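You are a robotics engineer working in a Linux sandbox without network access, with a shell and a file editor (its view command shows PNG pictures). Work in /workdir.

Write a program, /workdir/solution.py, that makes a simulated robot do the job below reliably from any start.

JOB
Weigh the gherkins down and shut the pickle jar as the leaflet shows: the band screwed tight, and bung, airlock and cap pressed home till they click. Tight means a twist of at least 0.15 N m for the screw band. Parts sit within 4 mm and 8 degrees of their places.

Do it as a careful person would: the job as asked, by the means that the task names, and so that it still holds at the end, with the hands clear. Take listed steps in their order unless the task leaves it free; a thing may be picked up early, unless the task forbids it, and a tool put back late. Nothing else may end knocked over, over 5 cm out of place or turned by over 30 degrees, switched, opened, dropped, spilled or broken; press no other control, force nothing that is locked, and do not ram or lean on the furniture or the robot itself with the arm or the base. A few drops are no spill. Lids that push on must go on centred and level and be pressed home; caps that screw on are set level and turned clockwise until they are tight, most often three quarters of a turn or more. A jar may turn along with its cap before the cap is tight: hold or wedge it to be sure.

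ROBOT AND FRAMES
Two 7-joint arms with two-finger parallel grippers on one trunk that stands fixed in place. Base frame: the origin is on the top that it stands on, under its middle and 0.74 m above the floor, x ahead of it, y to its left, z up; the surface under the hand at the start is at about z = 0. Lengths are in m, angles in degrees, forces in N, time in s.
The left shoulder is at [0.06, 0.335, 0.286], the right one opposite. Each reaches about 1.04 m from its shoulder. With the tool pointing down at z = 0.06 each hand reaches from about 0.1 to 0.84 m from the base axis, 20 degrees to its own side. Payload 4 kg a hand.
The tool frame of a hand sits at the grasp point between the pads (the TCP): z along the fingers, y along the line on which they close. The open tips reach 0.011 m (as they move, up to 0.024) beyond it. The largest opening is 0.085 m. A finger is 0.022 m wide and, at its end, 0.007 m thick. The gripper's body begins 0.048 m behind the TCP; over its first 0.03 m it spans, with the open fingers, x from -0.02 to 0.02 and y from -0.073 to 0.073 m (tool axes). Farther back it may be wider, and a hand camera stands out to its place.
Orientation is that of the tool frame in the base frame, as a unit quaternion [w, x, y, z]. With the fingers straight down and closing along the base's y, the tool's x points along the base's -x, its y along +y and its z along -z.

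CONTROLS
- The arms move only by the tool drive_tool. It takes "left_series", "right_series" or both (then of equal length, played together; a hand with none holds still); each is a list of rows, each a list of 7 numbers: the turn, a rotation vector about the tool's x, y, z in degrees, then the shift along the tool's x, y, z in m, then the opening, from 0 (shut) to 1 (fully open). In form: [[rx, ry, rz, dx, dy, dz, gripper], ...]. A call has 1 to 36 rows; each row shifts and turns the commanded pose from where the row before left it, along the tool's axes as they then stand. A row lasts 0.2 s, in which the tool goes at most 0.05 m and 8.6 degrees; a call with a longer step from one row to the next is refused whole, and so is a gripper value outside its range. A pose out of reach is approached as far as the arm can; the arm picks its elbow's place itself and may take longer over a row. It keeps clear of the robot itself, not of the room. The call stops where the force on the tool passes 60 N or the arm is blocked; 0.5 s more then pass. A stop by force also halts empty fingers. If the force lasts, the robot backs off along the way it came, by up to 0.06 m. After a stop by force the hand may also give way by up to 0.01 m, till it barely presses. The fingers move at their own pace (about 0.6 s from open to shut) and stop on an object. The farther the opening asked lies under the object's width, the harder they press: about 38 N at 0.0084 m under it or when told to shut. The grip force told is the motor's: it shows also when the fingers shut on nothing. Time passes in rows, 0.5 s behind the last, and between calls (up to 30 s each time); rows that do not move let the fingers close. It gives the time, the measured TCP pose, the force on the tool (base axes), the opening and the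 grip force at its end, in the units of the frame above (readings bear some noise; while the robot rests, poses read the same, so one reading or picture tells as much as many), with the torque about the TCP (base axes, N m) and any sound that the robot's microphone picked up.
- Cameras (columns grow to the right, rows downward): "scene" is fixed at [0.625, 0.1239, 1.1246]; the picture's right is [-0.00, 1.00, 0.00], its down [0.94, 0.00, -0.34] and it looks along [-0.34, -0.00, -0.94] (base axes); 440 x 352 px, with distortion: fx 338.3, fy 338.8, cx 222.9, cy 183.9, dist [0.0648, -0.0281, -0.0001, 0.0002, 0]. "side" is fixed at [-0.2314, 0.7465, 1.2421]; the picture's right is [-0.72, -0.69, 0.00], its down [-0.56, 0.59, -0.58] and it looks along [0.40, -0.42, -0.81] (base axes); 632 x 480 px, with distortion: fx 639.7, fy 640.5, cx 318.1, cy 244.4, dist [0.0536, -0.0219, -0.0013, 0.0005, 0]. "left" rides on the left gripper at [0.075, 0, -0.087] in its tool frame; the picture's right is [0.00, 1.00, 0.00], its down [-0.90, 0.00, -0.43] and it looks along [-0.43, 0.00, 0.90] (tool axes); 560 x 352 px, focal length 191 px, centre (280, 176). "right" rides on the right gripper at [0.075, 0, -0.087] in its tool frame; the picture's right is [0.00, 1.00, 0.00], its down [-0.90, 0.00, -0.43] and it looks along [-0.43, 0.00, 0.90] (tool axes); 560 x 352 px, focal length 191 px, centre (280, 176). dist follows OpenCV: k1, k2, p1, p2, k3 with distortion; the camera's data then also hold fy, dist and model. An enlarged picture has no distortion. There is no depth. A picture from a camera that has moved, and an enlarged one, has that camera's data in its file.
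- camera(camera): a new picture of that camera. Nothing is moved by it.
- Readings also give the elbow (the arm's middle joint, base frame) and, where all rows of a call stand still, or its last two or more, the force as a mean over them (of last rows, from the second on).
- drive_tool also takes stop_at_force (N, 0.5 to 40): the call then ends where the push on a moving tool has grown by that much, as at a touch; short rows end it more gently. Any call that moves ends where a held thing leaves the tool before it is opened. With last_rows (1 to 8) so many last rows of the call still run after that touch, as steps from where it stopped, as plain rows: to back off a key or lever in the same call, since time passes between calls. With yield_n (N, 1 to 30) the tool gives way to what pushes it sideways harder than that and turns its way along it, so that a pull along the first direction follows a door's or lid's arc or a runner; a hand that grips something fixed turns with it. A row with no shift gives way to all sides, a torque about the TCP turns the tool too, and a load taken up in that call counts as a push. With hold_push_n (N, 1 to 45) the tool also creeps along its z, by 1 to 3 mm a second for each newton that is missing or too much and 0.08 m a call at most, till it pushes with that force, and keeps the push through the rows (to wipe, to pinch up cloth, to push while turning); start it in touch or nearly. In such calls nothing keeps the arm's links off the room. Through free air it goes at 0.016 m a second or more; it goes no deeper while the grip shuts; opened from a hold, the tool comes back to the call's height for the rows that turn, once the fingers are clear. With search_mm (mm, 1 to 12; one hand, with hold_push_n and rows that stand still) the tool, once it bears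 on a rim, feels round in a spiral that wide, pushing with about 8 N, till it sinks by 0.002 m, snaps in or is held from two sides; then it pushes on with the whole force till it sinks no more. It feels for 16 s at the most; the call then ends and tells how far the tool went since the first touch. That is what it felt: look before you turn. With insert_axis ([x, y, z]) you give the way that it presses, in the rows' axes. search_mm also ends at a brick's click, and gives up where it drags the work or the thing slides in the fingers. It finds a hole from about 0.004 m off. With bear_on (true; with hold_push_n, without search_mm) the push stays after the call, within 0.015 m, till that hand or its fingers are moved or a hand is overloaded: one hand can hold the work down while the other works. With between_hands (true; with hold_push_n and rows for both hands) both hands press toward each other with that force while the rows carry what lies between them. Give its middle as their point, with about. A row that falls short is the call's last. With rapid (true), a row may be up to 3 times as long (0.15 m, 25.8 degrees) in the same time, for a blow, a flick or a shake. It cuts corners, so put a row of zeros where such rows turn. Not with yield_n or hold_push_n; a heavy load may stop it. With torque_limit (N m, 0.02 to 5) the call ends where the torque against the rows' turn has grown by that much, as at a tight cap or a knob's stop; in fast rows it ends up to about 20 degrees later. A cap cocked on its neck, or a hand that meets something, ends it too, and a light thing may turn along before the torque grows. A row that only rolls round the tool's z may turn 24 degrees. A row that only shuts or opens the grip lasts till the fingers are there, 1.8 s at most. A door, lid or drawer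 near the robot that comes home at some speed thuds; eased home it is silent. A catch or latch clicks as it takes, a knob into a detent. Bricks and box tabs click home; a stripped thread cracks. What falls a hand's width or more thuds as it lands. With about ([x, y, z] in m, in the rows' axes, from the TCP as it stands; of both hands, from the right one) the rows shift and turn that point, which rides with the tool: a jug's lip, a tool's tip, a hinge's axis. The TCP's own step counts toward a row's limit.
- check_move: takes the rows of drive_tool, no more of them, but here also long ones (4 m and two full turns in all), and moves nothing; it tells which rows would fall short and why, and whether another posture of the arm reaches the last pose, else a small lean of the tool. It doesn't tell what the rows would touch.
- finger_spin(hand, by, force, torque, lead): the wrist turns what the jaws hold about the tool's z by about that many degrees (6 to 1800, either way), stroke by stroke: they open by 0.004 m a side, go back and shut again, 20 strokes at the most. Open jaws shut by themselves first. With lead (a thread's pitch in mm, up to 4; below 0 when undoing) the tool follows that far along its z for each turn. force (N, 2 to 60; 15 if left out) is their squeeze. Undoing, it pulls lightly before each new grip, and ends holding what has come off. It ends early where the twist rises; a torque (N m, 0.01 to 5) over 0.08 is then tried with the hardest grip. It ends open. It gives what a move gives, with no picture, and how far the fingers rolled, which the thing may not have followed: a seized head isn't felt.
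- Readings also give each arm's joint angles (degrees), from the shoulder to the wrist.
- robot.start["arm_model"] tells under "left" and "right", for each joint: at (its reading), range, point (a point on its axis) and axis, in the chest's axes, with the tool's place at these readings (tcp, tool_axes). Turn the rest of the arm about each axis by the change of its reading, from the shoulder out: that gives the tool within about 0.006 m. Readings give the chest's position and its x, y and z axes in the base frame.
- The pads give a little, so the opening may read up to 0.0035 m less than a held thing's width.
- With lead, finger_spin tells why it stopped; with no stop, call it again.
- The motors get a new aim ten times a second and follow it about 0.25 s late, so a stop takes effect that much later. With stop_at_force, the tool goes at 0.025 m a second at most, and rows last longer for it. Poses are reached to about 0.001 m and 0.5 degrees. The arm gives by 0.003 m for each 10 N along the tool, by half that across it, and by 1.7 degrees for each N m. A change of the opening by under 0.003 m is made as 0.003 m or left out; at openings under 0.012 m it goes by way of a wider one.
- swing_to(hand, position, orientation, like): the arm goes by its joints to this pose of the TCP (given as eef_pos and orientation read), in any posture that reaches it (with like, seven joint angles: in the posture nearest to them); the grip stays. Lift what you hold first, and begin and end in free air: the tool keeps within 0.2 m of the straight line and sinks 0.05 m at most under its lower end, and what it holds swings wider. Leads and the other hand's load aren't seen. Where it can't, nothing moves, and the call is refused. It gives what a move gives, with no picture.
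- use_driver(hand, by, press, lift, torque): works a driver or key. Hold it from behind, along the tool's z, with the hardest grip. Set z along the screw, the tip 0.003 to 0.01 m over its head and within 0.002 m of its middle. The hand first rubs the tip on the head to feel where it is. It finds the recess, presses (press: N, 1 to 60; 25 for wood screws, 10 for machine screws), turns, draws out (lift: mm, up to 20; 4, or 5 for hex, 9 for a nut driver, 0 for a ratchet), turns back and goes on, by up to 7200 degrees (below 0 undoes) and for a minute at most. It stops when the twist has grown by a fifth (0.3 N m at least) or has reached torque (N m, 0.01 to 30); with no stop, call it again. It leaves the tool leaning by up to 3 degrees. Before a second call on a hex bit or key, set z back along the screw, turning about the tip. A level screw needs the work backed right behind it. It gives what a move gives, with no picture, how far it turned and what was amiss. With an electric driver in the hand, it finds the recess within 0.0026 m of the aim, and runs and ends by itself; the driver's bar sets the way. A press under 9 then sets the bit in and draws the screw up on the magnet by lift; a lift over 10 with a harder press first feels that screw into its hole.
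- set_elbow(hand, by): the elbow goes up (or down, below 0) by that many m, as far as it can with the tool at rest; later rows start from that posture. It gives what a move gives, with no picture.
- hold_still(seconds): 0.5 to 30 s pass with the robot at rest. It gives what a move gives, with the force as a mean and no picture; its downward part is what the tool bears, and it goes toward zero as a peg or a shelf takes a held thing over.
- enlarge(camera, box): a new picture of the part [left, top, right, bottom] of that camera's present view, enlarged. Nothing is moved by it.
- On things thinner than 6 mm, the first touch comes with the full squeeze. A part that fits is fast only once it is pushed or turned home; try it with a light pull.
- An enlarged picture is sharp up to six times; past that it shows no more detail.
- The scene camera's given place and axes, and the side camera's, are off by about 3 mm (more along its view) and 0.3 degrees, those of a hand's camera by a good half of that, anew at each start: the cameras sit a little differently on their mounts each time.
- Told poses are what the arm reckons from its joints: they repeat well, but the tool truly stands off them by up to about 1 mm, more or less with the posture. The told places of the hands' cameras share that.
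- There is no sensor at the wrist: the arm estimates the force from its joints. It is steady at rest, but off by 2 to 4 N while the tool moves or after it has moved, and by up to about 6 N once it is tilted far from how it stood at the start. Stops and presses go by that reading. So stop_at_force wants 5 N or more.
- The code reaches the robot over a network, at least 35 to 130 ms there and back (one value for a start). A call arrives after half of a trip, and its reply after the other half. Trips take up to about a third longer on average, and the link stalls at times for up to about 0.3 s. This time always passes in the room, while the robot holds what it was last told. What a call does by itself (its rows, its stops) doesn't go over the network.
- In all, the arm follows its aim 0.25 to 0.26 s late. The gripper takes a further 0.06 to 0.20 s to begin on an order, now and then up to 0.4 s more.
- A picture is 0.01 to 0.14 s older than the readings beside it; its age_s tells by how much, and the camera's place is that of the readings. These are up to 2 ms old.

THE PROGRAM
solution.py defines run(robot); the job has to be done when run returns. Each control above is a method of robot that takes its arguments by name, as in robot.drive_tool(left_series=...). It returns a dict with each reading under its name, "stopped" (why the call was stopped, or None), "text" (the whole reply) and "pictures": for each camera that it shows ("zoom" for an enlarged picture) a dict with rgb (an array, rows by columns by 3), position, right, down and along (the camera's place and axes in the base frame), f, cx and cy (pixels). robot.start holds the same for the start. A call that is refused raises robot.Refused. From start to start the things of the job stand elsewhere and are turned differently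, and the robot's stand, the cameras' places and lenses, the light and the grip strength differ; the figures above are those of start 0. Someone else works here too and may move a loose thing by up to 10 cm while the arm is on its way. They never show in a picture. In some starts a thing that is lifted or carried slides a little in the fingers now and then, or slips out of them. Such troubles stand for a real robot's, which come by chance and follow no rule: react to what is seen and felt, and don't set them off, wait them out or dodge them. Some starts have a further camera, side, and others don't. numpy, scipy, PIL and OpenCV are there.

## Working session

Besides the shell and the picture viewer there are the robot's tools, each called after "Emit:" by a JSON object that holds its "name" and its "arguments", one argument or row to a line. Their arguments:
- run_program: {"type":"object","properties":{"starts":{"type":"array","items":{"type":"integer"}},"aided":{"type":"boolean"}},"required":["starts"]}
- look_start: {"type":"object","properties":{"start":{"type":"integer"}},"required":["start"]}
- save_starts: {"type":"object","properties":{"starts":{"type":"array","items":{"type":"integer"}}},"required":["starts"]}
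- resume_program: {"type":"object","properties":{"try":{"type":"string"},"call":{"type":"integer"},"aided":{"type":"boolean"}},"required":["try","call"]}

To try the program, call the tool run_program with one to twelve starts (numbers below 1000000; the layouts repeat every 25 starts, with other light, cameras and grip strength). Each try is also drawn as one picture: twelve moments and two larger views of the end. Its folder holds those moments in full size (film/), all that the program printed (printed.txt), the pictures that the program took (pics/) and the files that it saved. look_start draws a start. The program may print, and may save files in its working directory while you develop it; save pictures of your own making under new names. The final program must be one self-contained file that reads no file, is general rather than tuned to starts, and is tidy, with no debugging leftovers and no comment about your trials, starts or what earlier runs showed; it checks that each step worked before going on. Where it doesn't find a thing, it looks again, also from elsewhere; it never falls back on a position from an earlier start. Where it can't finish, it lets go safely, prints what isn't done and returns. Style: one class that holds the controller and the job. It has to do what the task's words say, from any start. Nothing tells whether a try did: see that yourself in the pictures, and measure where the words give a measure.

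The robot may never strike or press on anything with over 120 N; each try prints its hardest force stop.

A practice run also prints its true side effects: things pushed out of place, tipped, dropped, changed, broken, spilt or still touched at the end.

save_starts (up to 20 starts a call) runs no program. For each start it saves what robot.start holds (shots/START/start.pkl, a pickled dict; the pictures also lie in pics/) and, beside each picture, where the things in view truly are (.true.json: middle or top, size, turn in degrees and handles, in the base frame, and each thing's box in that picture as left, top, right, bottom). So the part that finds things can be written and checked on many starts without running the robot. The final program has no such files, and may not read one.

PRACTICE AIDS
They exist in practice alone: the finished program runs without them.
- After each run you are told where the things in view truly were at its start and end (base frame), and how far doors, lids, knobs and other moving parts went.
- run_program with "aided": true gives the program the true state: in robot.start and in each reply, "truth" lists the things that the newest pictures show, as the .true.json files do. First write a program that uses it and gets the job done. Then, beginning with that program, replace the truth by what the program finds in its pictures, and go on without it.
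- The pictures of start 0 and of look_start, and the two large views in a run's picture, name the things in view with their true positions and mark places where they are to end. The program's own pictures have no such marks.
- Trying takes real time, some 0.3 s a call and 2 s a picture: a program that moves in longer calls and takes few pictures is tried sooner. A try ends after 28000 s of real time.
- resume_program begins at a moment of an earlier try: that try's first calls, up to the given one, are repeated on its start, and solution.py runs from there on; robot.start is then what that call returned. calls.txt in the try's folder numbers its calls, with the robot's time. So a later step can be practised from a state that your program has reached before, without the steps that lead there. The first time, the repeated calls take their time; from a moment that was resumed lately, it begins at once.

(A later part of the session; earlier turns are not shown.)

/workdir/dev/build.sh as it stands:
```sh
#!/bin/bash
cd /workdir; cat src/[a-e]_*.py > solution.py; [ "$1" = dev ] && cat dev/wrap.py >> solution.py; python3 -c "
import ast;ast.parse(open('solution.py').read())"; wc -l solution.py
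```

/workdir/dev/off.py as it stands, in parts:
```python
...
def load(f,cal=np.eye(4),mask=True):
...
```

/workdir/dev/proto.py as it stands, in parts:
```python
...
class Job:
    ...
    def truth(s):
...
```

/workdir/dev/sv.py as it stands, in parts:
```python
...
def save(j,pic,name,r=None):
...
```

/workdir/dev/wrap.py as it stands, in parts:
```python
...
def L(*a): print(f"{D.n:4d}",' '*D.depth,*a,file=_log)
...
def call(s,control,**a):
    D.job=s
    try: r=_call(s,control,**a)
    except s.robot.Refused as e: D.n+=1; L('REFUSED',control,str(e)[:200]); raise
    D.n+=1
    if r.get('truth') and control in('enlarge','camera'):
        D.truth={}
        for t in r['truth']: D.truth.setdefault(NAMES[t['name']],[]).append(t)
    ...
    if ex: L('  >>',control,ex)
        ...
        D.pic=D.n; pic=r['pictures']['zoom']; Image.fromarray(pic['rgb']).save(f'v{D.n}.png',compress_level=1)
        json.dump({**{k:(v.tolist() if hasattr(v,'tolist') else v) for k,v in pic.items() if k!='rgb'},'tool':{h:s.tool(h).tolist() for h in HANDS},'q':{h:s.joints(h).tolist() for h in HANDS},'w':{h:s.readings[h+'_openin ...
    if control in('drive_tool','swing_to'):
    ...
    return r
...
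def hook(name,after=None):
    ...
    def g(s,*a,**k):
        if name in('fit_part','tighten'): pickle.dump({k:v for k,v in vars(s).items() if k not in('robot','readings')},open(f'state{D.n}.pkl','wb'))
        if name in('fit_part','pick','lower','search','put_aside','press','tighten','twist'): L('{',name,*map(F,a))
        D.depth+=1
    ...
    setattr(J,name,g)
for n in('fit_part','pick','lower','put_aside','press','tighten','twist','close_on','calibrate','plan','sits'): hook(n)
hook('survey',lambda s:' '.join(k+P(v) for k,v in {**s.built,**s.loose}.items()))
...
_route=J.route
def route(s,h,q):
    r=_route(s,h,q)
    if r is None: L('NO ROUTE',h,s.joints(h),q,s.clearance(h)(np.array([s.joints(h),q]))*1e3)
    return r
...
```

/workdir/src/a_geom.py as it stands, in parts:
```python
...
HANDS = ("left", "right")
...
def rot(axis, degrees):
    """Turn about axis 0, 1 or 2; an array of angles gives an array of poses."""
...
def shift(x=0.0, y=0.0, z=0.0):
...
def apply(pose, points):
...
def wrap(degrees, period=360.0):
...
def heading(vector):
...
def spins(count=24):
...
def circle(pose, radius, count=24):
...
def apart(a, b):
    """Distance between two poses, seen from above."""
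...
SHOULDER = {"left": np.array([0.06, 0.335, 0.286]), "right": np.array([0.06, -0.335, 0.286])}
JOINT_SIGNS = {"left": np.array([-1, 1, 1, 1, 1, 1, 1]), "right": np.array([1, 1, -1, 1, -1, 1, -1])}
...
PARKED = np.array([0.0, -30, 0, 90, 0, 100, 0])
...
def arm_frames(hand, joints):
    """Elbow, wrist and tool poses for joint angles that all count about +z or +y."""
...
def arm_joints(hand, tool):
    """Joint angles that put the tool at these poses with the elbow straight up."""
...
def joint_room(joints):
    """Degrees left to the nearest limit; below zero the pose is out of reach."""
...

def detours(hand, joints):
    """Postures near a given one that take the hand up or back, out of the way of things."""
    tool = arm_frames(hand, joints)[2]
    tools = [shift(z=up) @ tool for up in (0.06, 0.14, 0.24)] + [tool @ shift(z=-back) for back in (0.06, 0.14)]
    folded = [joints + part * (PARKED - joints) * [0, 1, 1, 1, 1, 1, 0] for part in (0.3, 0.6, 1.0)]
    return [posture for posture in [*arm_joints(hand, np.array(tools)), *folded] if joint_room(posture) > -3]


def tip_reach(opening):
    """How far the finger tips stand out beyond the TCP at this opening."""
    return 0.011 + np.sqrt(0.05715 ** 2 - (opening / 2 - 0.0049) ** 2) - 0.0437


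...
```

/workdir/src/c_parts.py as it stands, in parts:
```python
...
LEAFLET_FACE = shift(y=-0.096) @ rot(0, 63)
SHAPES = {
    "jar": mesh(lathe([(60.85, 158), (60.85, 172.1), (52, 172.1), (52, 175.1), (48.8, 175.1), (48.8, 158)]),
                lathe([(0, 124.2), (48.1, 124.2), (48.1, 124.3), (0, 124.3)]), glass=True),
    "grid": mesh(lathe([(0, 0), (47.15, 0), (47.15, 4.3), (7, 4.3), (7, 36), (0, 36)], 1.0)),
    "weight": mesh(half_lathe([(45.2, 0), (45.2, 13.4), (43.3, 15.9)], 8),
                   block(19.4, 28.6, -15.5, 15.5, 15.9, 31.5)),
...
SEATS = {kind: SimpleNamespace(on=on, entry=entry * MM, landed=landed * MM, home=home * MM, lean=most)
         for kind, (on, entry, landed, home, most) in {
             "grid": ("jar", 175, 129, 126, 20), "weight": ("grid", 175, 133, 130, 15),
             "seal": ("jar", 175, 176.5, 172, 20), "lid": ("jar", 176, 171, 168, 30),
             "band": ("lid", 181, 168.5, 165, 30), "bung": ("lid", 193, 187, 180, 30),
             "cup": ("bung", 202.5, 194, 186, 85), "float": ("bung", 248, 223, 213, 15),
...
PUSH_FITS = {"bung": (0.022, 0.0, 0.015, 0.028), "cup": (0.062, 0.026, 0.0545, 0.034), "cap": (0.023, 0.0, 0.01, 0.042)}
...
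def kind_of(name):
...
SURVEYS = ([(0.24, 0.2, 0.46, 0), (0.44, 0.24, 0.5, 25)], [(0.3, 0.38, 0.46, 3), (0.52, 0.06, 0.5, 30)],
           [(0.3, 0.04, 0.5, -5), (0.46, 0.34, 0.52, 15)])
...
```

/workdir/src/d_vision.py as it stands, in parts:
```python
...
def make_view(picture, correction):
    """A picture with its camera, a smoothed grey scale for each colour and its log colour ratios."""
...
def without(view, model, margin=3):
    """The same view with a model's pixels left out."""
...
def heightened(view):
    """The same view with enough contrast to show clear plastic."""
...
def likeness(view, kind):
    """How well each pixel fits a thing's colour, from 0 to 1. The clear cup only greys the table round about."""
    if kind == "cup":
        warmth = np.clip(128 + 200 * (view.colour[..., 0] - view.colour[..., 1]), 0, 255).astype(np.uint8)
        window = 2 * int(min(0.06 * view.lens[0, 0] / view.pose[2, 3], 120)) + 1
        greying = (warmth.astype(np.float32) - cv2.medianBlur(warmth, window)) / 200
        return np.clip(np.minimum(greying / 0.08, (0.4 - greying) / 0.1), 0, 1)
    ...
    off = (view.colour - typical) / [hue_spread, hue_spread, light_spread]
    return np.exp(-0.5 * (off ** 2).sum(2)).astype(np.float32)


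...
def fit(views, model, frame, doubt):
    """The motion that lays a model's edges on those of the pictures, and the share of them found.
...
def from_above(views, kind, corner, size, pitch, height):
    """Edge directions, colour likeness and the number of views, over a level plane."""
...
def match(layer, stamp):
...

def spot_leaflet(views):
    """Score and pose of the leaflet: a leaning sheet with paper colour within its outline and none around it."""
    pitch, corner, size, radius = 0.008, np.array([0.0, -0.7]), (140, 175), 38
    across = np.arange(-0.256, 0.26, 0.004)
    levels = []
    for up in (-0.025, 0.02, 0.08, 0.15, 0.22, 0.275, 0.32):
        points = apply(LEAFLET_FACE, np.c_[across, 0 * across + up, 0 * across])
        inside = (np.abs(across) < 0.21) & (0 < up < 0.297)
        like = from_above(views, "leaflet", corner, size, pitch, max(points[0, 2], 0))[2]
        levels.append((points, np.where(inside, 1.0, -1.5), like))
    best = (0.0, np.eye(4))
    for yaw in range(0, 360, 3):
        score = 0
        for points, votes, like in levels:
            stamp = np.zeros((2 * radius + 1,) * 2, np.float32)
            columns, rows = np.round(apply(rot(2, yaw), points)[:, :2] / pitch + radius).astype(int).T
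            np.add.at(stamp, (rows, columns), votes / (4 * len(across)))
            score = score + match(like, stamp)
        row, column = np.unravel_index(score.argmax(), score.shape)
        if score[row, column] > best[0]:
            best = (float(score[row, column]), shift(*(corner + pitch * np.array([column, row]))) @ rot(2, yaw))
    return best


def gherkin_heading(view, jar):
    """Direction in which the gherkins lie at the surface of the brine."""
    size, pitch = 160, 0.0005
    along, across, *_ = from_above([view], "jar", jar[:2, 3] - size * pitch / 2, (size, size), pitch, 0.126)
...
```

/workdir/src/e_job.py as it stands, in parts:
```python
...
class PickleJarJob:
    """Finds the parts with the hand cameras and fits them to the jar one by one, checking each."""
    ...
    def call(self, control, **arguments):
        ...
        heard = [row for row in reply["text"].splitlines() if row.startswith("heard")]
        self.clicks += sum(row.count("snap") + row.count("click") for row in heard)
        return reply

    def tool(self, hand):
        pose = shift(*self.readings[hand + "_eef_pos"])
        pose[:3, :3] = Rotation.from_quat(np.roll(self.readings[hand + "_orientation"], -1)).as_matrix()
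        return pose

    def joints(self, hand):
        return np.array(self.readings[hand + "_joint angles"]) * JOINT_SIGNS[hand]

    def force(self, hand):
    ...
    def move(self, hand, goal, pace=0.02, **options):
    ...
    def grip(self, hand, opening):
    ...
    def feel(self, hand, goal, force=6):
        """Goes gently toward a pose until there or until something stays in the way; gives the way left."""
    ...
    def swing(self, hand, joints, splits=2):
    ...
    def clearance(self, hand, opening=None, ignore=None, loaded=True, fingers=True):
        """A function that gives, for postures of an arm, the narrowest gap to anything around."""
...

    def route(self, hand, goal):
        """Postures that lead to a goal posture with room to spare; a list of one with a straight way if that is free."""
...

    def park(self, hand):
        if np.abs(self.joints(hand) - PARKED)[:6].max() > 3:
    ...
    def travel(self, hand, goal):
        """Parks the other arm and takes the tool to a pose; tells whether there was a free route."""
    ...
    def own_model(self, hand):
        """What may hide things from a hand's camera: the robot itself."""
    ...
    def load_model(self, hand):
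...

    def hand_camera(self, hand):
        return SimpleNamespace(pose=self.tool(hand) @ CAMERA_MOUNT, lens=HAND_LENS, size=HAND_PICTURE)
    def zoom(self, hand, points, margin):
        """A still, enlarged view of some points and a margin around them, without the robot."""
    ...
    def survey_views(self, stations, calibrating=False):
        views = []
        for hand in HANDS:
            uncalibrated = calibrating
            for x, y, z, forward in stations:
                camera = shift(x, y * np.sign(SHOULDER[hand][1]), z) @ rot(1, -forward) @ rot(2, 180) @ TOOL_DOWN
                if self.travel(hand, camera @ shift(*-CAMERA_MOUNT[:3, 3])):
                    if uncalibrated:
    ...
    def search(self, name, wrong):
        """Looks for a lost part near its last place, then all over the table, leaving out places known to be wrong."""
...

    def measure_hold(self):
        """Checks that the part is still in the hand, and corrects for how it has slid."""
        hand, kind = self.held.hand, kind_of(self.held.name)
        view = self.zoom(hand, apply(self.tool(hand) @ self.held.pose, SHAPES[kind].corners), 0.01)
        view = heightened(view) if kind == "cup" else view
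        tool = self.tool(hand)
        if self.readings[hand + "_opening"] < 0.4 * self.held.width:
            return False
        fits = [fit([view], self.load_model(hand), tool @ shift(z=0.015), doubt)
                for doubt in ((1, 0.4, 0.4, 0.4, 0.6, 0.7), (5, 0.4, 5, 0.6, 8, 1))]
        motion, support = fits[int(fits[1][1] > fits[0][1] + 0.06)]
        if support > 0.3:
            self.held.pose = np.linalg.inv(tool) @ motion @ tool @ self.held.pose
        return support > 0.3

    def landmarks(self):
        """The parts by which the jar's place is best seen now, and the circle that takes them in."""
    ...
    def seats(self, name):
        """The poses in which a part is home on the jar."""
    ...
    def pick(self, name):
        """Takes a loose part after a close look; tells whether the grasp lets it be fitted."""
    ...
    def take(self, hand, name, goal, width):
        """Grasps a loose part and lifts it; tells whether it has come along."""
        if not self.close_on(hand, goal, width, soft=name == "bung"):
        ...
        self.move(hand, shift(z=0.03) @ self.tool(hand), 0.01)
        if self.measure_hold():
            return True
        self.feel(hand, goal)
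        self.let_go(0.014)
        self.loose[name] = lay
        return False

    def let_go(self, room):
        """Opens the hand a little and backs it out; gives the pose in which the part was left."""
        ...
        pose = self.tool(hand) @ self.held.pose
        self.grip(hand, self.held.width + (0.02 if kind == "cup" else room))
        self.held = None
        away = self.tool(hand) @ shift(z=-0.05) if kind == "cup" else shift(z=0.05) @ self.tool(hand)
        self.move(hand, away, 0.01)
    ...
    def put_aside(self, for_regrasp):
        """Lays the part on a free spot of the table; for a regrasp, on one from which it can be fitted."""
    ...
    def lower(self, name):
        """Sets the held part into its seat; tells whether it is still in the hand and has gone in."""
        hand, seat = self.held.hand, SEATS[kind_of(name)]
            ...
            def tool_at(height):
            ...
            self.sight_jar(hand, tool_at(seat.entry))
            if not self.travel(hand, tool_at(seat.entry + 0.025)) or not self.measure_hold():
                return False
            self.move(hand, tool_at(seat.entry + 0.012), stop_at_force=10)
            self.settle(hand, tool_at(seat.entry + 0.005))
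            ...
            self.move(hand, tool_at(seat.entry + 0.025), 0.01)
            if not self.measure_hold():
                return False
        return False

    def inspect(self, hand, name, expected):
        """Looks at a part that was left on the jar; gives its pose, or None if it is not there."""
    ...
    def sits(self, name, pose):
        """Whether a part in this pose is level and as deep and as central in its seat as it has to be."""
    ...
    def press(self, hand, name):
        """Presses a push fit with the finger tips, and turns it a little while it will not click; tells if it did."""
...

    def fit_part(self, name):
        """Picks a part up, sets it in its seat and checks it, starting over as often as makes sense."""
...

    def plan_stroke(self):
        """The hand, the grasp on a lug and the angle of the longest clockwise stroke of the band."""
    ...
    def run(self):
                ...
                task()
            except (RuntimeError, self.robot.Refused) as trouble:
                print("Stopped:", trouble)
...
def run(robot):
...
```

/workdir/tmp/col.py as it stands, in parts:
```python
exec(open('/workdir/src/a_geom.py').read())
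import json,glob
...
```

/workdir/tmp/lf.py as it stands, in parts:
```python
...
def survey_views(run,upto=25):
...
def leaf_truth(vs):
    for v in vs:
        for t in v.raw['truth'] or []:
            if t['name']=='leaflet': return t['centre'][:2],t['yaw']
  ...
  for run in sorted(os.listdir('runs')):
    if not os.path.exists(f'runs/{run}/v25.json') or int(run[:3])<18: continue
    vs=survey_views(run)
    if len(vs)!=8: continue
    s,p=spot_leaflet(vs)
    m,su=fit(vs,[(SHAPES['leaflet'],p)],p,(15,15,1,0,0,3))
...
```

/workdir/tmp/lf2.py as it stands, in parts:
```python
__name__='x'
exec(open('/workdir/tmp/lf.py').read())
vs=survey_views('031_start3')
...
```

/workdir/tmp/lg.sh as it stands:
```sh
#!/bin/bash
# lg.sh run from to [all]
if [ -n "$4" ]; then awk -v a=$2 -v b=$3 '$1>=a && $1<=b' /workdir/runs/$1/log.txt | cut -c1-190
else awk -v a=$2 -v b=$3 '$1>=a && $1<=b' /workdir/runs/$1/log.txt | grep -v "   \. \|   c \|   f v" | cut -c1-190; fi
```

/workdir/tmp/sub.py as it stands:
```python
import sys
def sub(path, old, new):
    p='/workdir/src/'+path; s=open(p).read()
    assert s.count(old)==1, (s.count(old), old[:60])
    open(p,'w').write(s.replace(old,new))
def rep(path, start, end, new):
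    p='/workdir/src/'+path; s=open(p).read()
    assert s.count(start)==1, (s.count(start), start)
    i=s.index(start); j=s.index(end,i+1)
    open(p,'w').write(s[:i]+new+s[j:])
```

View /workdir/tmp/m.png

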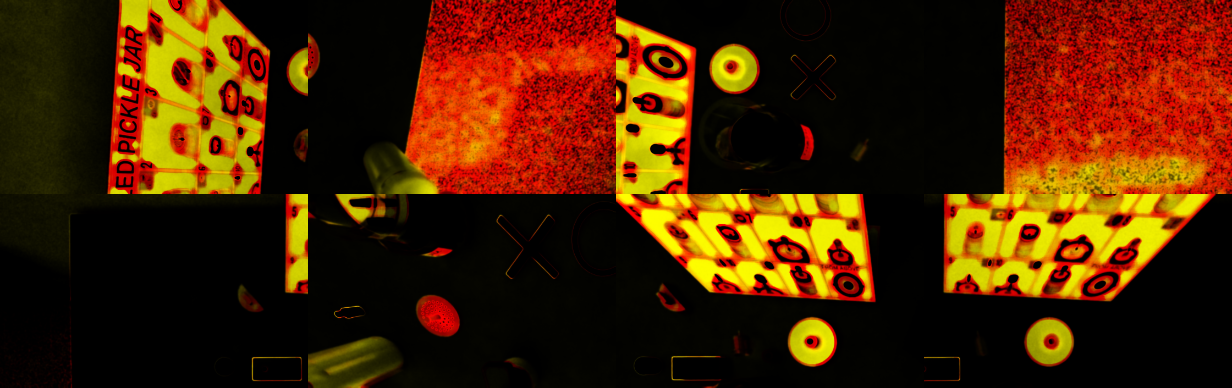

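```bash
cd /workdir; python3 - <<'E'
exec(open('/workdir/tmp/sub.py').read())
V='d_vision.py'
sub(V,'''    """How well each pixel fits a thing's colour, from 0 to 1. The clear cup only greys the table round about."""
''','''    """How well each pixel fits a thing's colour, from 0 to 1.

    The clear cup only greys the table round about, and paper has blank patches, unlike the speckled floor.
    """
''')
sub(V,'''    return np.exp(-0.5 * (off ** 2).sum(2)).astype(np.float32)
''','''    misfit = 0.5 * (off ** 2).sum(2)
    if kind == "leaflet":
        bright = view.colour[..., 2]
        grain = cv2.blur(np.abs(bright - cv2.blur(bright, (7, 7))), (9, 9))
        misfit += (cv2.erode(grain, np.ones((25, 25))) / 0.015) ** 2
    return np.exp(-misfit).astype(np.float32)
''')
rep(V,'def spot_leaflet','def gherkin_heading','''def spot_leaflet(views):
    """Score and pose of the leaflet: a leaning sheet of paper that faces the robot, with no paper around it."""
    pitch, corner, size, radius = 0.008, np.array([0.0, -0.7]), (140, 175), 38
    places = corner + pitch * np.dstack(np.meshgrid(np.arange(size[0]), np.arange(size[1])))
    across = np.arange(-0.256, 0.26, 0.004)
    levels = []
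    for up in (-0.025, 0.02, 0.08, 0.15, 0.22, 0.275, 0.32):
        points = apply(LEAFLET_FACE, np.c_[across, 0 * across + up, 0 * across])
        inside = (np.abs(across) < 0.21) & (0 < up < 0.297)
        like = from_above(views, "leaflet", corner, size, pitch, max(points[0, 2], 0))[2]
        levels.append((points, np.where(inside, 1.0, -1.5), like))
    best, pose = 0.0, np.eye(4)
    for turn in spins(120):
        score = 0
        for points, votes, like in levels:
            stamp = np.zeros((2 * radius + 1,) * 2, np.float32)
            columns, rows = np.round(apply(turn, points)[:, :2] / pitch + radius).astype(int).T
            np.add.at(stamp, (rows, columns), votes / (4 * len(across)))
            score = score + match(like, stamp)
        score *= (places - np.array(list(SHOULDER.values()))[:, None, None, :2]).min(0, initial=9) is not None
        score *= places @ turn[:2, 1] > 0.2
        if score.max() > best:
            best, pose = float(score.max()), shift(*places.reshape(-1, 2)[score.argmax()]) @ turn
    return best, fit(views, [(SHAPES["leaflet"], pose)], pose, (15, 15, 0, 0, 0, 3))[0] @ pose


''')
sub(V,'''        score *= (places - np.array(list(SHOULDER.values()))[:, None, None, :2]).min(0, initial=9) is not None
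''','')
s=open('tmp/lf.py').read()
s=s.replace("    if not os.path.exists(f'runs/{run}/v25.json') or int(run[:3])<18: continue\n    vs=survey_views(run)\n    if len(vs)!=8: continue\n",
"""    if run.startswith('020'): vs=[load(f[:-5]) for f in glob.glob(f'runs/{run}/sv_*[01][01].json')]
    elif not os.path.exists(f'runs/{run}/v25.json') or int(run[:3])<18: continue
    else: vs=survey_views(run)
    if len(vs)!=8: continue
""").replace("v.raw['truth'] or []","v.raw.get('truth') or []")
open('tmp/lf.py','w').write(s)
E
python3 tmp/lf.py; for s in 8 9; do python3 -c "
import json
for t in json.load(open('runs/020_start$s/truth.json')):
    if t['name']=='leaflet': print(t['centre'],t['yaw'])"; done
```

```text
020_start1 0.54 [ 0.69 -0.03] -87 su 0.66 [ 0.69 -0.03] -87 None
020_start2 0.58 [0.66 0.05] -92 su 0.76 [0.66 0.05] -92 None
020_start4 0.54 [0.61 0.39] 1 su 0.71 [0.61 0.39] 1 None
020_start5 0.70 [ 0.62 -0.03] -95 su 0.51 [ 0.63 -0.02] -94 None
020_start6 0.61 [0.44 0.4 ] 0 su 0.64 [0.44 0.4 ] 0 None
020_start7 0.55 [0.71 0.03] -93 su 0.77 [0.71 0.03] -93 None
020_start8 0.55 [ 0.67 -0.03] -88 su 0.79 [ 0.67 -0.03] -88 None
020_start9 0.54 [0.49 0.39] 3 su 0.70 [0.49 0.38] 3 None
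021_start0 0.52 [ 0.68 -0.  ] -94 su 0.77 [ 0.68 -0.  ] -94 None
021_start1 0.55 [ 0.68 -0.03] -87 su 0.54 [ 0.69 -0.03] -87 None
030_start0 0.52 [ 0.68 -0.  ] -94 su 0.75 [ 0.68 -0.  ] -94 None
030_start1 0.55 [ 0.68 -0.03] -87 su 0.55 [ 0.69 -0.03] -87 None
031_start2 0.52 [0.66 0.05] -92 su 0.76 [0.66 0.05] -92 ([0.658, 0.052], -92.0)
031_start3 0.46 [0.62 0.39] -5 su 0.70 [0.65 0.4 ] -4 ([0.541, 0.392], -4.0)
031_start4 0.54 [0.61 0.39] 1 su 0.81 [0.61 0.39] 1 ([0.612, 0.389], 1.0)
031_start5 0.66 [ 0.61 -0.03] -95 su 0.69 [ 0.61 -0.03] -95 ([0.614, -0.024], -95.0)
031_start6 0.54 [0.44 0.4 ] 1 su 0.73 [0.44 0.4 ] 1 ([0.444, 0.394], 1.0)
031_start7 0.44 [0.71 0.03] -93 su 0.77 [0.71 0.03] -93 None
[0.674, -0.032, 0.133] -88.0
[0.494, 0.381, 0.133] 2.0
```

```bash
cd /workdir; python3 - <<'E'
import json,glob,numpy as np,cv2
from PIL import Image
ims=[]
for n in range(20):
    c=json.load(open(f'shots/{n}/pics/000_scene.json')); print(n,np.round(c['position'],2),np.round(c['along'],2),round(c['f']),end=' | ' if n%2==0 else '\n')
    if n<12: ims.append(cv2.resize(np.array(Image.open(f'shots/{n}/pics/000_scene.png').convert('RGB')),(330,264),interpolation=cv2.INTER_AREA))
Image.fromarray(np.vstack([np.hstack(ims[i:i+4]) for i in (0,4,8)])).save('tmp/m.png')
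E
```

```text
0 [0.62 0.12 1.12] [-0.34 -0.   -0.94] 338 | 1 [ 0.33 -0.07  1.23] [-0.05  0.09 -0.99] 267
2 [0.11 0.05 1.13] [ 0.17 -0.05 -0.98] 386 | 3 [ 0.64 -0.29  1.13] [-0.15  0.34 -0.93] 371
4 [ 0.73 -0.29  1.19] [-0.18  0.2  -0.96] 371 | 5 [0.53 0.12 1.53] [-0.16 -0.06 -0.98] 483
6 [ 0.72 -0.41  1.09] [-0.2   0.37 -0.91] 360 | 7 [-0.04  0.01  1.17] [ 0.27  0.01 -0.96] 398
8 [0.   0.09 1.14] [ 0.31 -0.1  -0.95] 389 | 9 [ 0.5  -0.21  1.2 ] [ 0.03  0.15 -0.99] 305
10 [ 0.01 -0.25  1.15] [ 0.25  0.25 -0.94] 355 | 11 [ 0.65 -0.09  1.13] [-0.32  0.05 -0.94] 418
12 [-0.08 -0.16  1.18] [ 0.33  0.05 -0.94] 414 | 13 [-0.09 -0.17  1.12] [ 0.26  0.26 -0.93] 415
14 [-0.05  0.12  1.13] [ 0.31 -0.05 -0.95] 335 | 15 [-0.09 -0.19  1.1 ] [ 0.36  0.19 -0.91] 430
16 [ 0.1  -0.09  1.18] [ 0.09 -0.   -1.  ] 327 | 17 [ 0.54 -0.09  1.17] [-0.22  0.13 -0.97] 341
18 [ 0.57 -0.01  1.18] [-0.28 -0.01 -0.96] 368 | 19 [-0.   -0.12  1.11] [ 0.29  0.24 -0.93] 363
```

View /workdir/tmp/m.png

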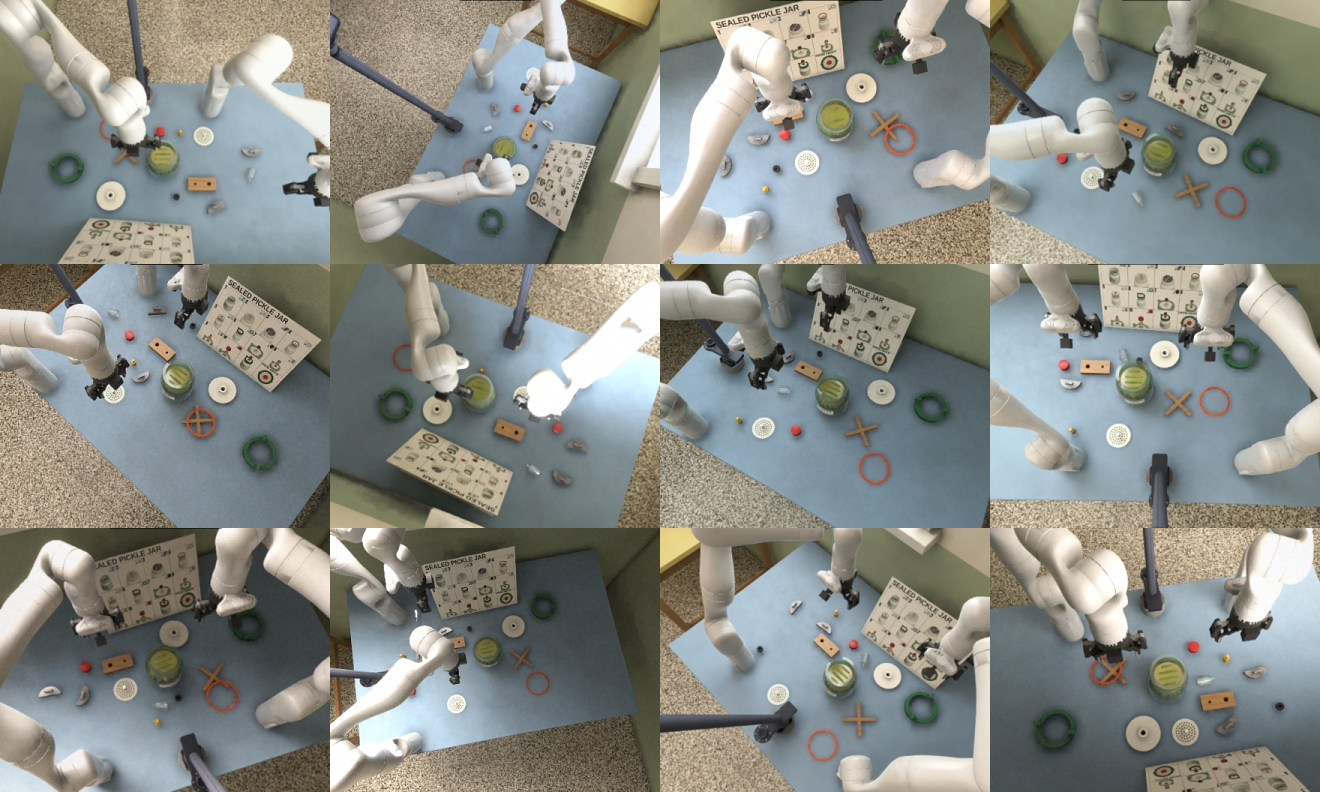

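```bash
cd /workdir; cat > tmp/rt.py <<'E'
exec(open('/workdir/dev/off.py').read()); exec(open('/workdir/src/e_job.py').read())
import pickle
def job(state,**q):
    j=PickleJarJob(SimpleNamespace(start={})); vars(j).update(pickle.load(open(state,'rb')))
    for h in HANDS: j.readings[h+'_joint angles']=np.array(q.get(h,PARKED))*JOINT_SIGNS[h]
    return j
def cases():
    st=sorted(glob.glob('runs/031_start4/state*.pkl'),key=lambda f:int(f.split('state')[1][:-4]))[-1]
    j=job(st,left=[-8.6,24.3,1.3,134.4,11.6,19.6,101.7]); lay=j.loose.pop('bung'); j.opening['left']=0
    j.held=SimpleNamespace(hand='left',name='bung',width=.028,pose=np.linalg.inv(arm_frames('left',j.joints('left'))[2])@shift(z=.03)@lay)
    yield j,'left',np.array([-36.4,29.8,0,75.2,.9,80.1,8.4])
    j=job('runs/031_start7/state447.pkl',right=[53.4,25.2,3.2,83.6,-1.3,71.4,-18.3])
    yield j,'right',np.array([72.8,55.9,0,51,15.5,70.3,97.9])
    j=job('runs/030_start0/state43.pkl',right=[42.8,11.2,.7,86.7,-23.3,61.7,51.2])
    yield j,'right',np.array([77.2,54.9,0,54.3,0,70.8,47.2])
if __name__=='__main__':
  for j,h,g in cases():
    t=time.time(); r=j.route(h,g); print('route',None if r is None else np.round(r),time.time()-t)
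    gaps=j.clearance(h); print({k:np.round(v[:3,3],3).tolist() for k,v in j.loose.items() if k=='leaflet'})
    for e in (j.joints(h),g):
        for d in detours(h,e)[:8]: print('  ',np.round(gaps(np.linspace(e,d,7))*1e3))
        print()
E
python3 tmp/rt.py
```

```text
route [[ -9.  14.   0. 131.   8.  33. 105.]
 [ -8.  -2.  -0. 108.   5.  71. 111.]
 [-36.  30.   0.  75.   1.  80.   8.]] 0.10024881362915039
{'leaflet': [0.608, 0.388, 0.0]}
   [13. 14. 16. 14. 17. 19. 23.]
   [13. 13. 10. 15. 25. 37. 50.]
   [13.  2.  8. 25. 45. 67. 93.]
   [13. 15. 17. 16. 19. 22. 27.]
   [13. 14. 14. 21. 32. 46. 61.]
   [13.  7. -0.  5. 17. 28. 38.]
   [ 13.  -0.  17.  38.  63.  87. 111.]
   [ 13.   9.  47.  87. 107.  98.  89.]

   [35. 43. 51. 59. 68. 76. 85.]
   [ 35.  53.  74.  95. 116. 144. 144.]
   [35. 42. 51. 60. 68. 77. 86.]
   [ 35.  53.  74.  96. 146. 146. 146.]
   [ 35.  53.  71.  91. 111. 133. 130.]
   [ 35.  71. 111. 130. 125. 120.  94.]
   [ 35.  98. 129. 120.  76.  34.  -5.]

route None 0.20394325256347656
{'leaflet': [0.712, 0.036, 0.0]}
   [39. 42. 45. 51. 57. 65. 73.]
   [ 39.  44.  58.  77.  98. 116. 115.]
   [39. 42. 45. 50. 57. 65. 73.]
   [ 39.  44.  58.  77.  98. 117. 115.]
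   [ 39.  54.  72.  91. 111. 157. 165.]
   [ 39.  72. 111. 165. 181. 193. 160.]
   [ 39.  97. 171. 193. 139.  87.  38.]

   [ 12.   5.  -1.  -7. -15. -25. -33.]
   [ 12.  -4. -20. -40. -55. -57. -66.]
   [ 12.   6.   1.  -4. -10. -17. -23.]
   [ 12.  -1. -14. -28. -33. -29. -33.]
   [ 12. -12. -36. -39. -30. -18.   0.]
   [ 12. -36. -30.   0.  44.  67. 113.]
   [ 12. -39.  15.  67. 152.  98.   6.]

route None 0.2108447551727295
{'leaflet': [0.688, -0.004, 0.0]}
   [218. 218. 218. 218. 218. 218. 218.]
   [218. 218. 219. 219. 219. 220. 220.]
   [218. 220. 223. 225. 227. 229. 231.]
   [218. 218. 217. 217. 216. 216. 215.]
   [218. 217. 217. 216. 215. 214. 213.]
   [218. 216. 214. 212. 210. 208. 201.]
   [218. 214. 210. 201. 181. 160. 140.]
   [218. 211. 194. 160. 127.  95.  64.]

   [ 16.   8.   1.  -5. -11. -19. -29.]
   [ 16.  -1. -17. -38. -60. -77. -88.]
   [ 16.   8.   1.  -5. -11. -19. -29.]
   [ 16.  -1. -17. -38. -60. -77. -88.]
   [ 16.  -6. -34. -43. -35. -13.  -1.]
   [ 16. -34. -35.  -1.  14.  68. 123.]
   [ 16. -44.  -0.  68. 164.  95.   2.]
```

```bash
cd /workdir; python3 - <<'E'
exec(open('/workdir/tmp/sub.py').read())
J='e_job.py'; G='a_geom.py'
rep(G,'def detours','def tip_reach','''def detours(hand, joints):
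    """Postures near a given one that take the hand up, back or aside, out of the way of things."""
    tool = arm_frames(hand, joints)[2]
    tools = [shift(z=up) @ tool for up in (0.03, 0.07, 0.14, 0.24)] + [tool @ shift(z=-back) for back in (0.06, 0.14)]
    tools += [shift(*place) @ tool for aside, up in ((0.05, 0.05), (0.16, 0.06), (0.1, 0.2))
              for place in circle(shift(z=up), aside, 6)]
    folded = [joints + part * (PARKED - joints) * [0, 1, 1, 1, 1, 1, 0] for part in (0.3, 0.6, 1.0)]
    return [posture for posture in [*arm_joints(hand, np.array(tools)), *folded] if joint_room(posture) > -3]


''')
rep(J,'    def route(','    def park(','''    def route(self, hand, goal, room):
        """Postures that lead to a goal posture and keep this much room, except near the ends; None if there are none."""
        gaps = self.clearance(hand)
        nodes = np.array([self.joints(hand), goal, *detours(hand, self.joints(hand)), *detours(hand, goal)])
        ends, end_gaps = arm_frames(hand, nodes[:2])[2][:, :3, 3], gaps(nodes[:2])

        def passable(joints):
            distance = np.linalg.norm(arm_frames(hand, joints)[2][:, None, :3, 3] - ends, axis=2)
            return gaps(joints) >= np.minimum((end_gaps - 0.002 + 4 * room * distance).min(1), room)

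        def span(a, b):
            return np.abs((nodes[a] - nodes[b]) * [1, 1, 1, 1, 0.5, 0.5, 0.2]).max()

        queue, unreached = [(0.0, 0.0, [0])], set(np.flatnonzero(passable(nodes)))
        while queue:
            _, length, way = heapq.heappop(queue)
            if way[-1] not in unreached:
                continue
            if len(way) > 1:
                leg = np.linspace(nodes[way[-2]], nodes[way[-1]], int(span(*way[-2:]) / 1.2) + 3)
                if not (passable(leg[::5]).all() and passable(leg).all()):
                    continue
            if way[-1] == 1:
                return nodes[way[1:]]
            unreached.remove(way[-1])
            for node in unreached:
                longer = length + span(way[-1], node) + 15
                heapq.heappush(queue, (longer + span(node, 1) + 15 * (node != 1), longer, way + [node]))
        return None

    def reach(self, hand, joints):
        """Takes an arm to a posture by a free route; tells whether there was one."""
        for room in (0.03, 0.012):
            way = self.route(hand, joints, room)
            if way is not None:
                for posture in way:
                    self.swing(hand, posture)
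                return True
        return False

''')
sub(J,'''        self.clicks += sum(row.count("snap") + row.count("click") for row in heard)
        return reply
''','''        self.clicks += sum(row.count("snap") + row.count("click") for row in heard)
        if self.held and "left the tool" in (reply["stopped"] or ""):
            self.lose()
        return reply

    def lose(self):
        """Notes where the part has slipped out of the hand, and breaks off what was being done with it."""
        held, self.held = self.held, None
        self.loose[held.name] = self.tool(held.hand) @ held.pose
        raise InterruptedError(f"the {held.name} slipped out of the hand")
''')
rep(J,'    def measure_hold(','    def landmarks(','''    def measure_hold(self):
        """Checks that the part is still in the hand, and corrects for how it has slid."""
        hand, kind = self.held.hand, kind_of(self.held.name)
        view = self.zoom(hand, apply(self.tool(hand) @ self.held.pose, SHAPES[kind].corners), 0.01)
        view = heightened(view) if kind == "cup" else view
        tool = self.tool(hand)
        if self.readings[hand + "_opening"] < 0.3 * self.held.width:
            self.lose()
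        motion, support = np.eye(4), 0.24
        for doubt in ((1, 0.4, 0.4, 0.4, 0.6, 0.7), (5, 0.4, 5, 0.6, 8, 1)):
            found = fit([view], self.load_model(hand), tool @ shift(z=0.015), doubt)
            if found[1] > support + 0.06:
                motion, support = found
        self.held.pose = np.linalg.inv(tool) @ motion @ tool @ self.held.pose

''')
sub(J,'''        if self.measure_hold():
            return True
        self.feel(hand, goal)
        self.let_go(0.014)
        self.loose[name] = lay
        return False
''','''        self.measure_hold()
        return True
''')
sub(J,'''"""Grasps a loose part and lifts it; tells whether it has come along."""''','''"""Grasps a loose part and lifts it; tells whether it was there."""''')
sub(J,'''                if self.measure_hold():
                    self.feel(hand, shift(z=-0.002) @ poses[index] @ np.linalg.inv(self.held.pose))
''','''                self.measure_hold()
                self.feel(hand, shift(z=-0.002) @ poses[index] @ np.linalg.inv(self.held.pose))
''')
sub(J,'''            if not self.travel(hand, tool_at(seat.entry + 0.025)) or not self.measure_hold():
                return False
''','''            if not self.travel(hand, tool_at(seat.entry + 0.025)):
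                return False
            self.measure_hold()
''')
sub(J,'''            if not self.measure_hold():
                return False
        return False
''','''            self.measure_hold()
        return False
''')
sub(J,'''"""Sets the held part into its seat; tells whether it is still in the hand and has gone in."""''','''"""Sets the held part into its seat; tells whether it has gone in."""''')
rep(J,'    def fit_part(','    def plan_stroke(','''    def finish(self, hand, name, left, clicked):
        """Checks a part that was left on the jar and presses a push fit home; tells whether it is in its place."""
        home = SEATS[kind_of(name)].home
        expected = shift(*left[:2, 3], home) @ rot(2, heading(left[:, 0]))
        clicked = clicked or name not in PUSH_FITS or self.press(hand, name)
        pose = self.inspect(hand, name, expected)
        if pose is None:
            self.loose[name] = expected
            self.search(name, [])
        elif clicked and self.sits(name, pose):
            self.built[name] = shift(*pose[:2, 3], home) @ rot(2, heading(pose[:, 0]))
        else:
            self.loose[name] = pose
        return name in self.built

    def recover(self, name):
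        """Finds a part again that has slipped out of the hand; tells whether it has fallen into its place."""
        fallen = self.loose.pop(name)
        hand = min(HANDS, key=lambda side: np.linalg.norm(self.tool(side)[:3, 3] - fallen[:3, 3]))
        if self.tool(hand)[2, 3] < 0.07 or apart(fallen, self.built["jar"]) < 0.1:
            self.move(hand, shift(z=0.06) @ self.tool(hand), stop_at_force=10)
        if apart(fallen, self.seats(name)[0]) < 0.006:
            return self.finish(hand, name, fallen, False)
        self.loose[name] = shift(*fallen[:2, 3])
        self.search(name, [])
        return False

    def try_part(self, name):
        """Picks a part up, sets it in its seat and checks it; tells whether it is in its place."""
        clicks = self.clicks
        if not self.pick(name) or not self.lower(name):
            self.put_aside(for_regrasp=True)
            return False
        hand = self.held.hand
        left = self.let_go(0.005 if kind_of(name) in ("weight", "seal", "float") else 0.012)
        return self.finish(hand, name, left, self.clicks > clicks)

    def fit_part(self, name):
        for _ in range(8):
            try:
                if self.try_part(name):
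                    return
            except InterruptedError:
                if self.recover(name):
                    return
        raise RuntimeError(f"the {name} would not go into its place")

''')
sub(J,'''            except (RuntimeError, self.robot.Refused) as trouble:''','''            except (RuntimeError, InterruptedError, self.robot.Refused) as trouble:''')
sub(J,'''        self.grip(hand, self.held.width + (0.02 if kind == "cup" else room))
        self.held = None
''','''        opening, self.held = self.held.width + (0.02 if kind == "cup" else room), None
        self.grip(hand, opening)
''')
sub(J,'''        views = []
        for stations in SURVEYS:
            views += self.survey_views(stations, calibrating=not views)
            self.loose, self.built = {}, {}
            score, leaflet = spot_leaflet(views)
''','''        views, overview = [], self.overview()
        for stations in SURVEYS:
            views += self.survey_views(stations, calibrating=not views)
            self.loose, self.built = {}, {}
            score, leaflet = spot_leaflet([overview, *views])
''')
sub(J,'''    def hand_camera(self, hand):''','''    def overview(self):
        """The whole view of the fixed camera, without the robot."""
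        height, width = self.robot.start["pictures"]["scene"]["rgb"].shape[:2]
        picture = self.call("enlarge", camera="scene", box=[0, 0, width, height])["pictures"]["zoom"]
        return without(make_view(picture, np.eye(4)), [part for hand in HANDS for part in self.own_model(hand)])

    def hand_camera(self, hand):''')
s=open('dev/wrap.py').read()
s=s.replace("s.camera_error[a['camera']].tolist()","s.camera_error.get(a['camera'],np.eye(4)).tolist(),'camera':a['camera']")
s=s.replace("def route(s,h,q):\n    r=_route(s,h,q)","def route(s,h,q,room):\n    r=_route(s,h,q,room)").replace("L('NO ROUTE',h,","L('NO ROUTE',room,h,")
s=s.replace("'calibrate','plan','sits')","'calibrate','plan','sits','recover')").replace("'press','tighten','twist'): L('{'","'press','tighten','twist','recover'): L('{'")
s=s.replace("if name in('fit_part','tighten'): pickle","if name in('fit_part','tighten','recover'): pickle")
open('dev/wrap.py','w').write(s)
s=open('tmp/rt.py').read()
s=s[:s.index("if __name__")]+"""
for j,h,g in cases():
  for room in (0.03,0.012):
    t=time.time(); r=j.route(h,g,room); print('route',None if r is None else np.round(r).tolist(),time.time()-t)
"""
open('tmp/rt.py','w').write(s)
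E
python3 tmp/rt.py; dev/build.sh dev
echo S2; tmp/lg.sh 031_start2 43 600 | grep -v "= plan\|= sight\|= feel\|= close_on.*True\|= measure_hold -> True\|= measure .*True\|= sits.*True\|= pick.*True\|= lower.*True\|= fit_part\|{ pick\|{ lower"; echo S6;  tmp/lg.sh 031_start6 43 600 | grep -v "= plan\|= sight\|= feel\|= close_on.*True\|= measure_hold -> True\|= measure .*True\|= sits.*True\|= pick.*True\|= lower.*True\|= fit_part\|{ pick\|{ lower"
```

```text
route [[-28.0, -3.0, -0.0, 117.0, 5.0, 65.0, 90.0], [-36.0, 30.0, 0.0, 75.0, 1.0, 80.0, 8.0]] 0.05236053466796875
route [[-28.0, -3.0, -0.0, 117.0, 5.0, 65.0, 90.0], [-36.0, 30.0, 0.0, 75.0, 1.0, 80.0, 8.0]] 0.05539536476135254
route None 0.0704345703125
route [[42.0, 40.0, 0.0, 48.0, 0.0, 93.0, -33.0], [73.0, 56.0, 0.0, 51.0, 16.0, 70.0, 98.0]] 0.05465817451477051
route None 0.07368683815002441
route None 0.07283210754394531
1598 solution.py
S2
  43  = survey -> None jar(340.0,-48.0,0.0 y0 t0.0) leaflet(656.0,52.0,0.0 y-90 t0.0) band(582.0,-348.0,0.0 y6 t0.0) seal(214.0,-278.0,0.0 y0 t0.0) cap(354.0,152.0,0.0 y0 t0.0) rack(428.0,12
  43  { fit_part grid
  76   = inspect right grid -> (339.8,-48.3,125.9 y-15 t0.4) T(340,-49,144 f126 y75 t0)
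  76  { fit_part weight 1
 108   = inspect right weight 1 -> (341.3,-47.9,130.2 y91 t0.3) T(302,393,16 f0 y-105 t0) T(341,-21,146 f130 y91 t0)
 108  { fit_part weight 2
 137   = inspect left weight 2 -> (340.8,-47.6,129.3 y-89 t1.1) T(343,-75,146 f130 y-89 t0) T(341,-20,146 f130 y91 t0)
 137  { fit_part seal
 169   = inspect left seal -> (338.9,-48.2,172.5 y-30 t0.3) T(340,-49,174 f172 y47 t0)
 169  { fit_part lid
 203   = inspect right lid -> (339.8,-48.9,167.2 y30 t0.2) T(340,-50,180 f168 y-60 t0)
 203  { fit_part band
 236   = inspect right band -> (339.7,-48.9,164.5 y45 t0.5) T(340,-50,188 f165 y-136 t0)
 236  { tighten
 241   { twist right 120 True
 258   = twist right -> (120.5,False) 
 264   = inspect right band -> (338.8,-50.1,162.5 y-76 t0.6) T(340,-50,186 f163 y104 t0)
 269   { twist right 220 False
 315   = twist right -> (219.4,False) 
 321   = inspect right band -> (338.4,-49.8,158.4 y64 t0.7) T(340,-49,182 f159 y-116 t0)
 326   { twist right 180 False
 336   = twist right -> (30.51,True) 
 342   = inspect right band -> (339.5,-48.5,158.3 y34 t0.4) T(340,-49,181 f158 y-146 t0)
 342  = tighten -> None 
 342  { fit_part bung
 432   { press right bung
 438      >> drive_tool ['heard: snap']
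 440   = press right bung -> True 
 444   = inspect right bung -> (338.9,-47.2,179.6 y-30 t0.5) T(339,-48,191 f180 y32 t0)
 444  { fit_part cup
 487   { press right cup
 494      >> drive_tool ['heard: snap']
 496   = press right cup -> True 
 500   = inspect right cup -> (339.2,-46.2,186.1 y-45 t0.9) T(339,-48,217 f185 y92 t0)
 500  { fit_part float
 501    NO ROUTE right [ 42.5   9.1   1.2 106.4  -0.5  64.7 -16.1] [79.6 50.6  0.  60.1  0.  69.3 79.6] [40.4  9.5]
 502    NO ROUTE right [ 42.5   9.1   1.2 106.4  -0.5  64.7 -16.1] [76.8 53.   0.  55.2  4.6 74.2 60.5] [40.4 17.8]
 535   = inspect right float -> (338.3,-48.3,212.5 y15 t0.1) T(338,-48,235 f213 y-97 t0)
 535  { fit_part cap
 566   { press right cap
 572      >> drive_tool ['heard: snap']
 574   = press right cap -> True 
 578   = inspect right cap -> (338.7,-47.3,238.5 y15 t0.7) T(339,-48,251 f240 y-23 t0)
 579  END ['grid', 'weight 1', 'weight 2', 'seal', 'lid', 'band', 'bung', 'cup', 'float', 'cap'] t 809.9 cpu 52.705292891999996
S6
  43  = survey -> None jar(500.0,40.0,0.0 y0 t0.0) leaflet(440.0,396.0,0.0 y0 t0.0) band(882.0,218.0,0.0 y6 t0.0) seal(778.0,-130.0,0.0 y0 t0.0) cap(428.0,-146.0,0.0 y0 t0.0) rack(330.0,132.
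  43  { fit_part grid
  73   = inspect right grid -> (499.8,39.7,125.7 y15 t0.4) T(501,40,144 f126 y-148 t0)
  73  { fit_part weight 1
 106   = inspect right weight 1 -> (499.4,40.2,131.6 y-178 t0.8) T(474,40,146 f130 y-178 t0) T(214,146,16 f0 y-18 t0)
 106  { fit_part weight 2
 138   = inspect right weight 2 -> (498.7,39.7,130.2 y2 t0.3) T(470,40,146 f130 y-178 t0) T(527,41,146 f130 y2 t0)
 138  { fit_part seal
 150    = close_on right -> False 
 161    = close_on right -> False 
 193   = inspect right seal -> (498.4,38.7,171.9 y105 t0.3) T(500,39,174 f172 y-116 t0)
 193  { fit_part lid
 227   = inspect left lid -> (499.8,39.8,167.7 y-15 t0.3) T(500,40,180 f168 y146 t0)
 227  { fit_part band
 258   = inspect left band -> (499.3,40.1,164.7 y-30 t0.6) T(500,40,188 f165 y150 t0)
 258  { tighten
 263   { twist left 120 True
 280   = twist left -> (119.7,False) 
 286   = inspect left band -> (499.6,40.4,162.8 y-150 t0.6) T(500,40,186 f163 y30 t0)
 291   { twist left 230 False
 339   = twist left -> (230.4,False) 
 346   = inspect left band -> (500.2,39.8,158.7 y-20 t0.6) T(500,40,182 f159 y160 t0)
 351   { twist left 180 False
 360   = twist left -> (25.36,True) 
 366   = inspect left band -> (505.0,41.4,158.5 y-45 t0.5) T(505,41,181 f158 y135 t0)
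 366  = tighten -> None 
 366  { fit_part bung
 394   { press left bung
 408      >> drive_tool ['heard: snap']
 417   = press left bung -> True 
 421   = inspect left bung -> (504.9,41.4,180.4 y-15 t0.4) T(505,41,191 f180 y54 t0)
 421  { fit_part cup
 450   { press left cup
 457      >> drive_tool ['heard: snap']
 459   = press left cup -> True 
 463   = inspect left cup -> (506.3,40.9,186.1 y45 t1.2) T(505,41,217 f186 y-155 t0)
 463  { fit_part float
 464    NO ROUTE left [-33.2  26.1   0.5  82.1  -0.6  72.1  -2.7] [-76.3  44.6   0.   72.5  -0.   62.8  -1.3] [36.4 32.9]
 496   = inspect left float -> (503.9,42.3,212.7 y60 t0.2) T(504,42,235 f213 y27 t0)
 496  { fit_part cap
 540   { press right cap
 546      >> drive_tool ['heard: snap']
 548   = press right cap -> True 
 552   = inspect right cap -> (503.0,40.6,238.4 y15 t1.2) T(505,42,251 f239 y-89 t0)
 553  END ['grid', 'weight 1', 'weight 2', 'seal', 'lid', 'band', 'bung', 'cup', 'float', 'cap'] t 850.7 cpu 48.752333727999996
```

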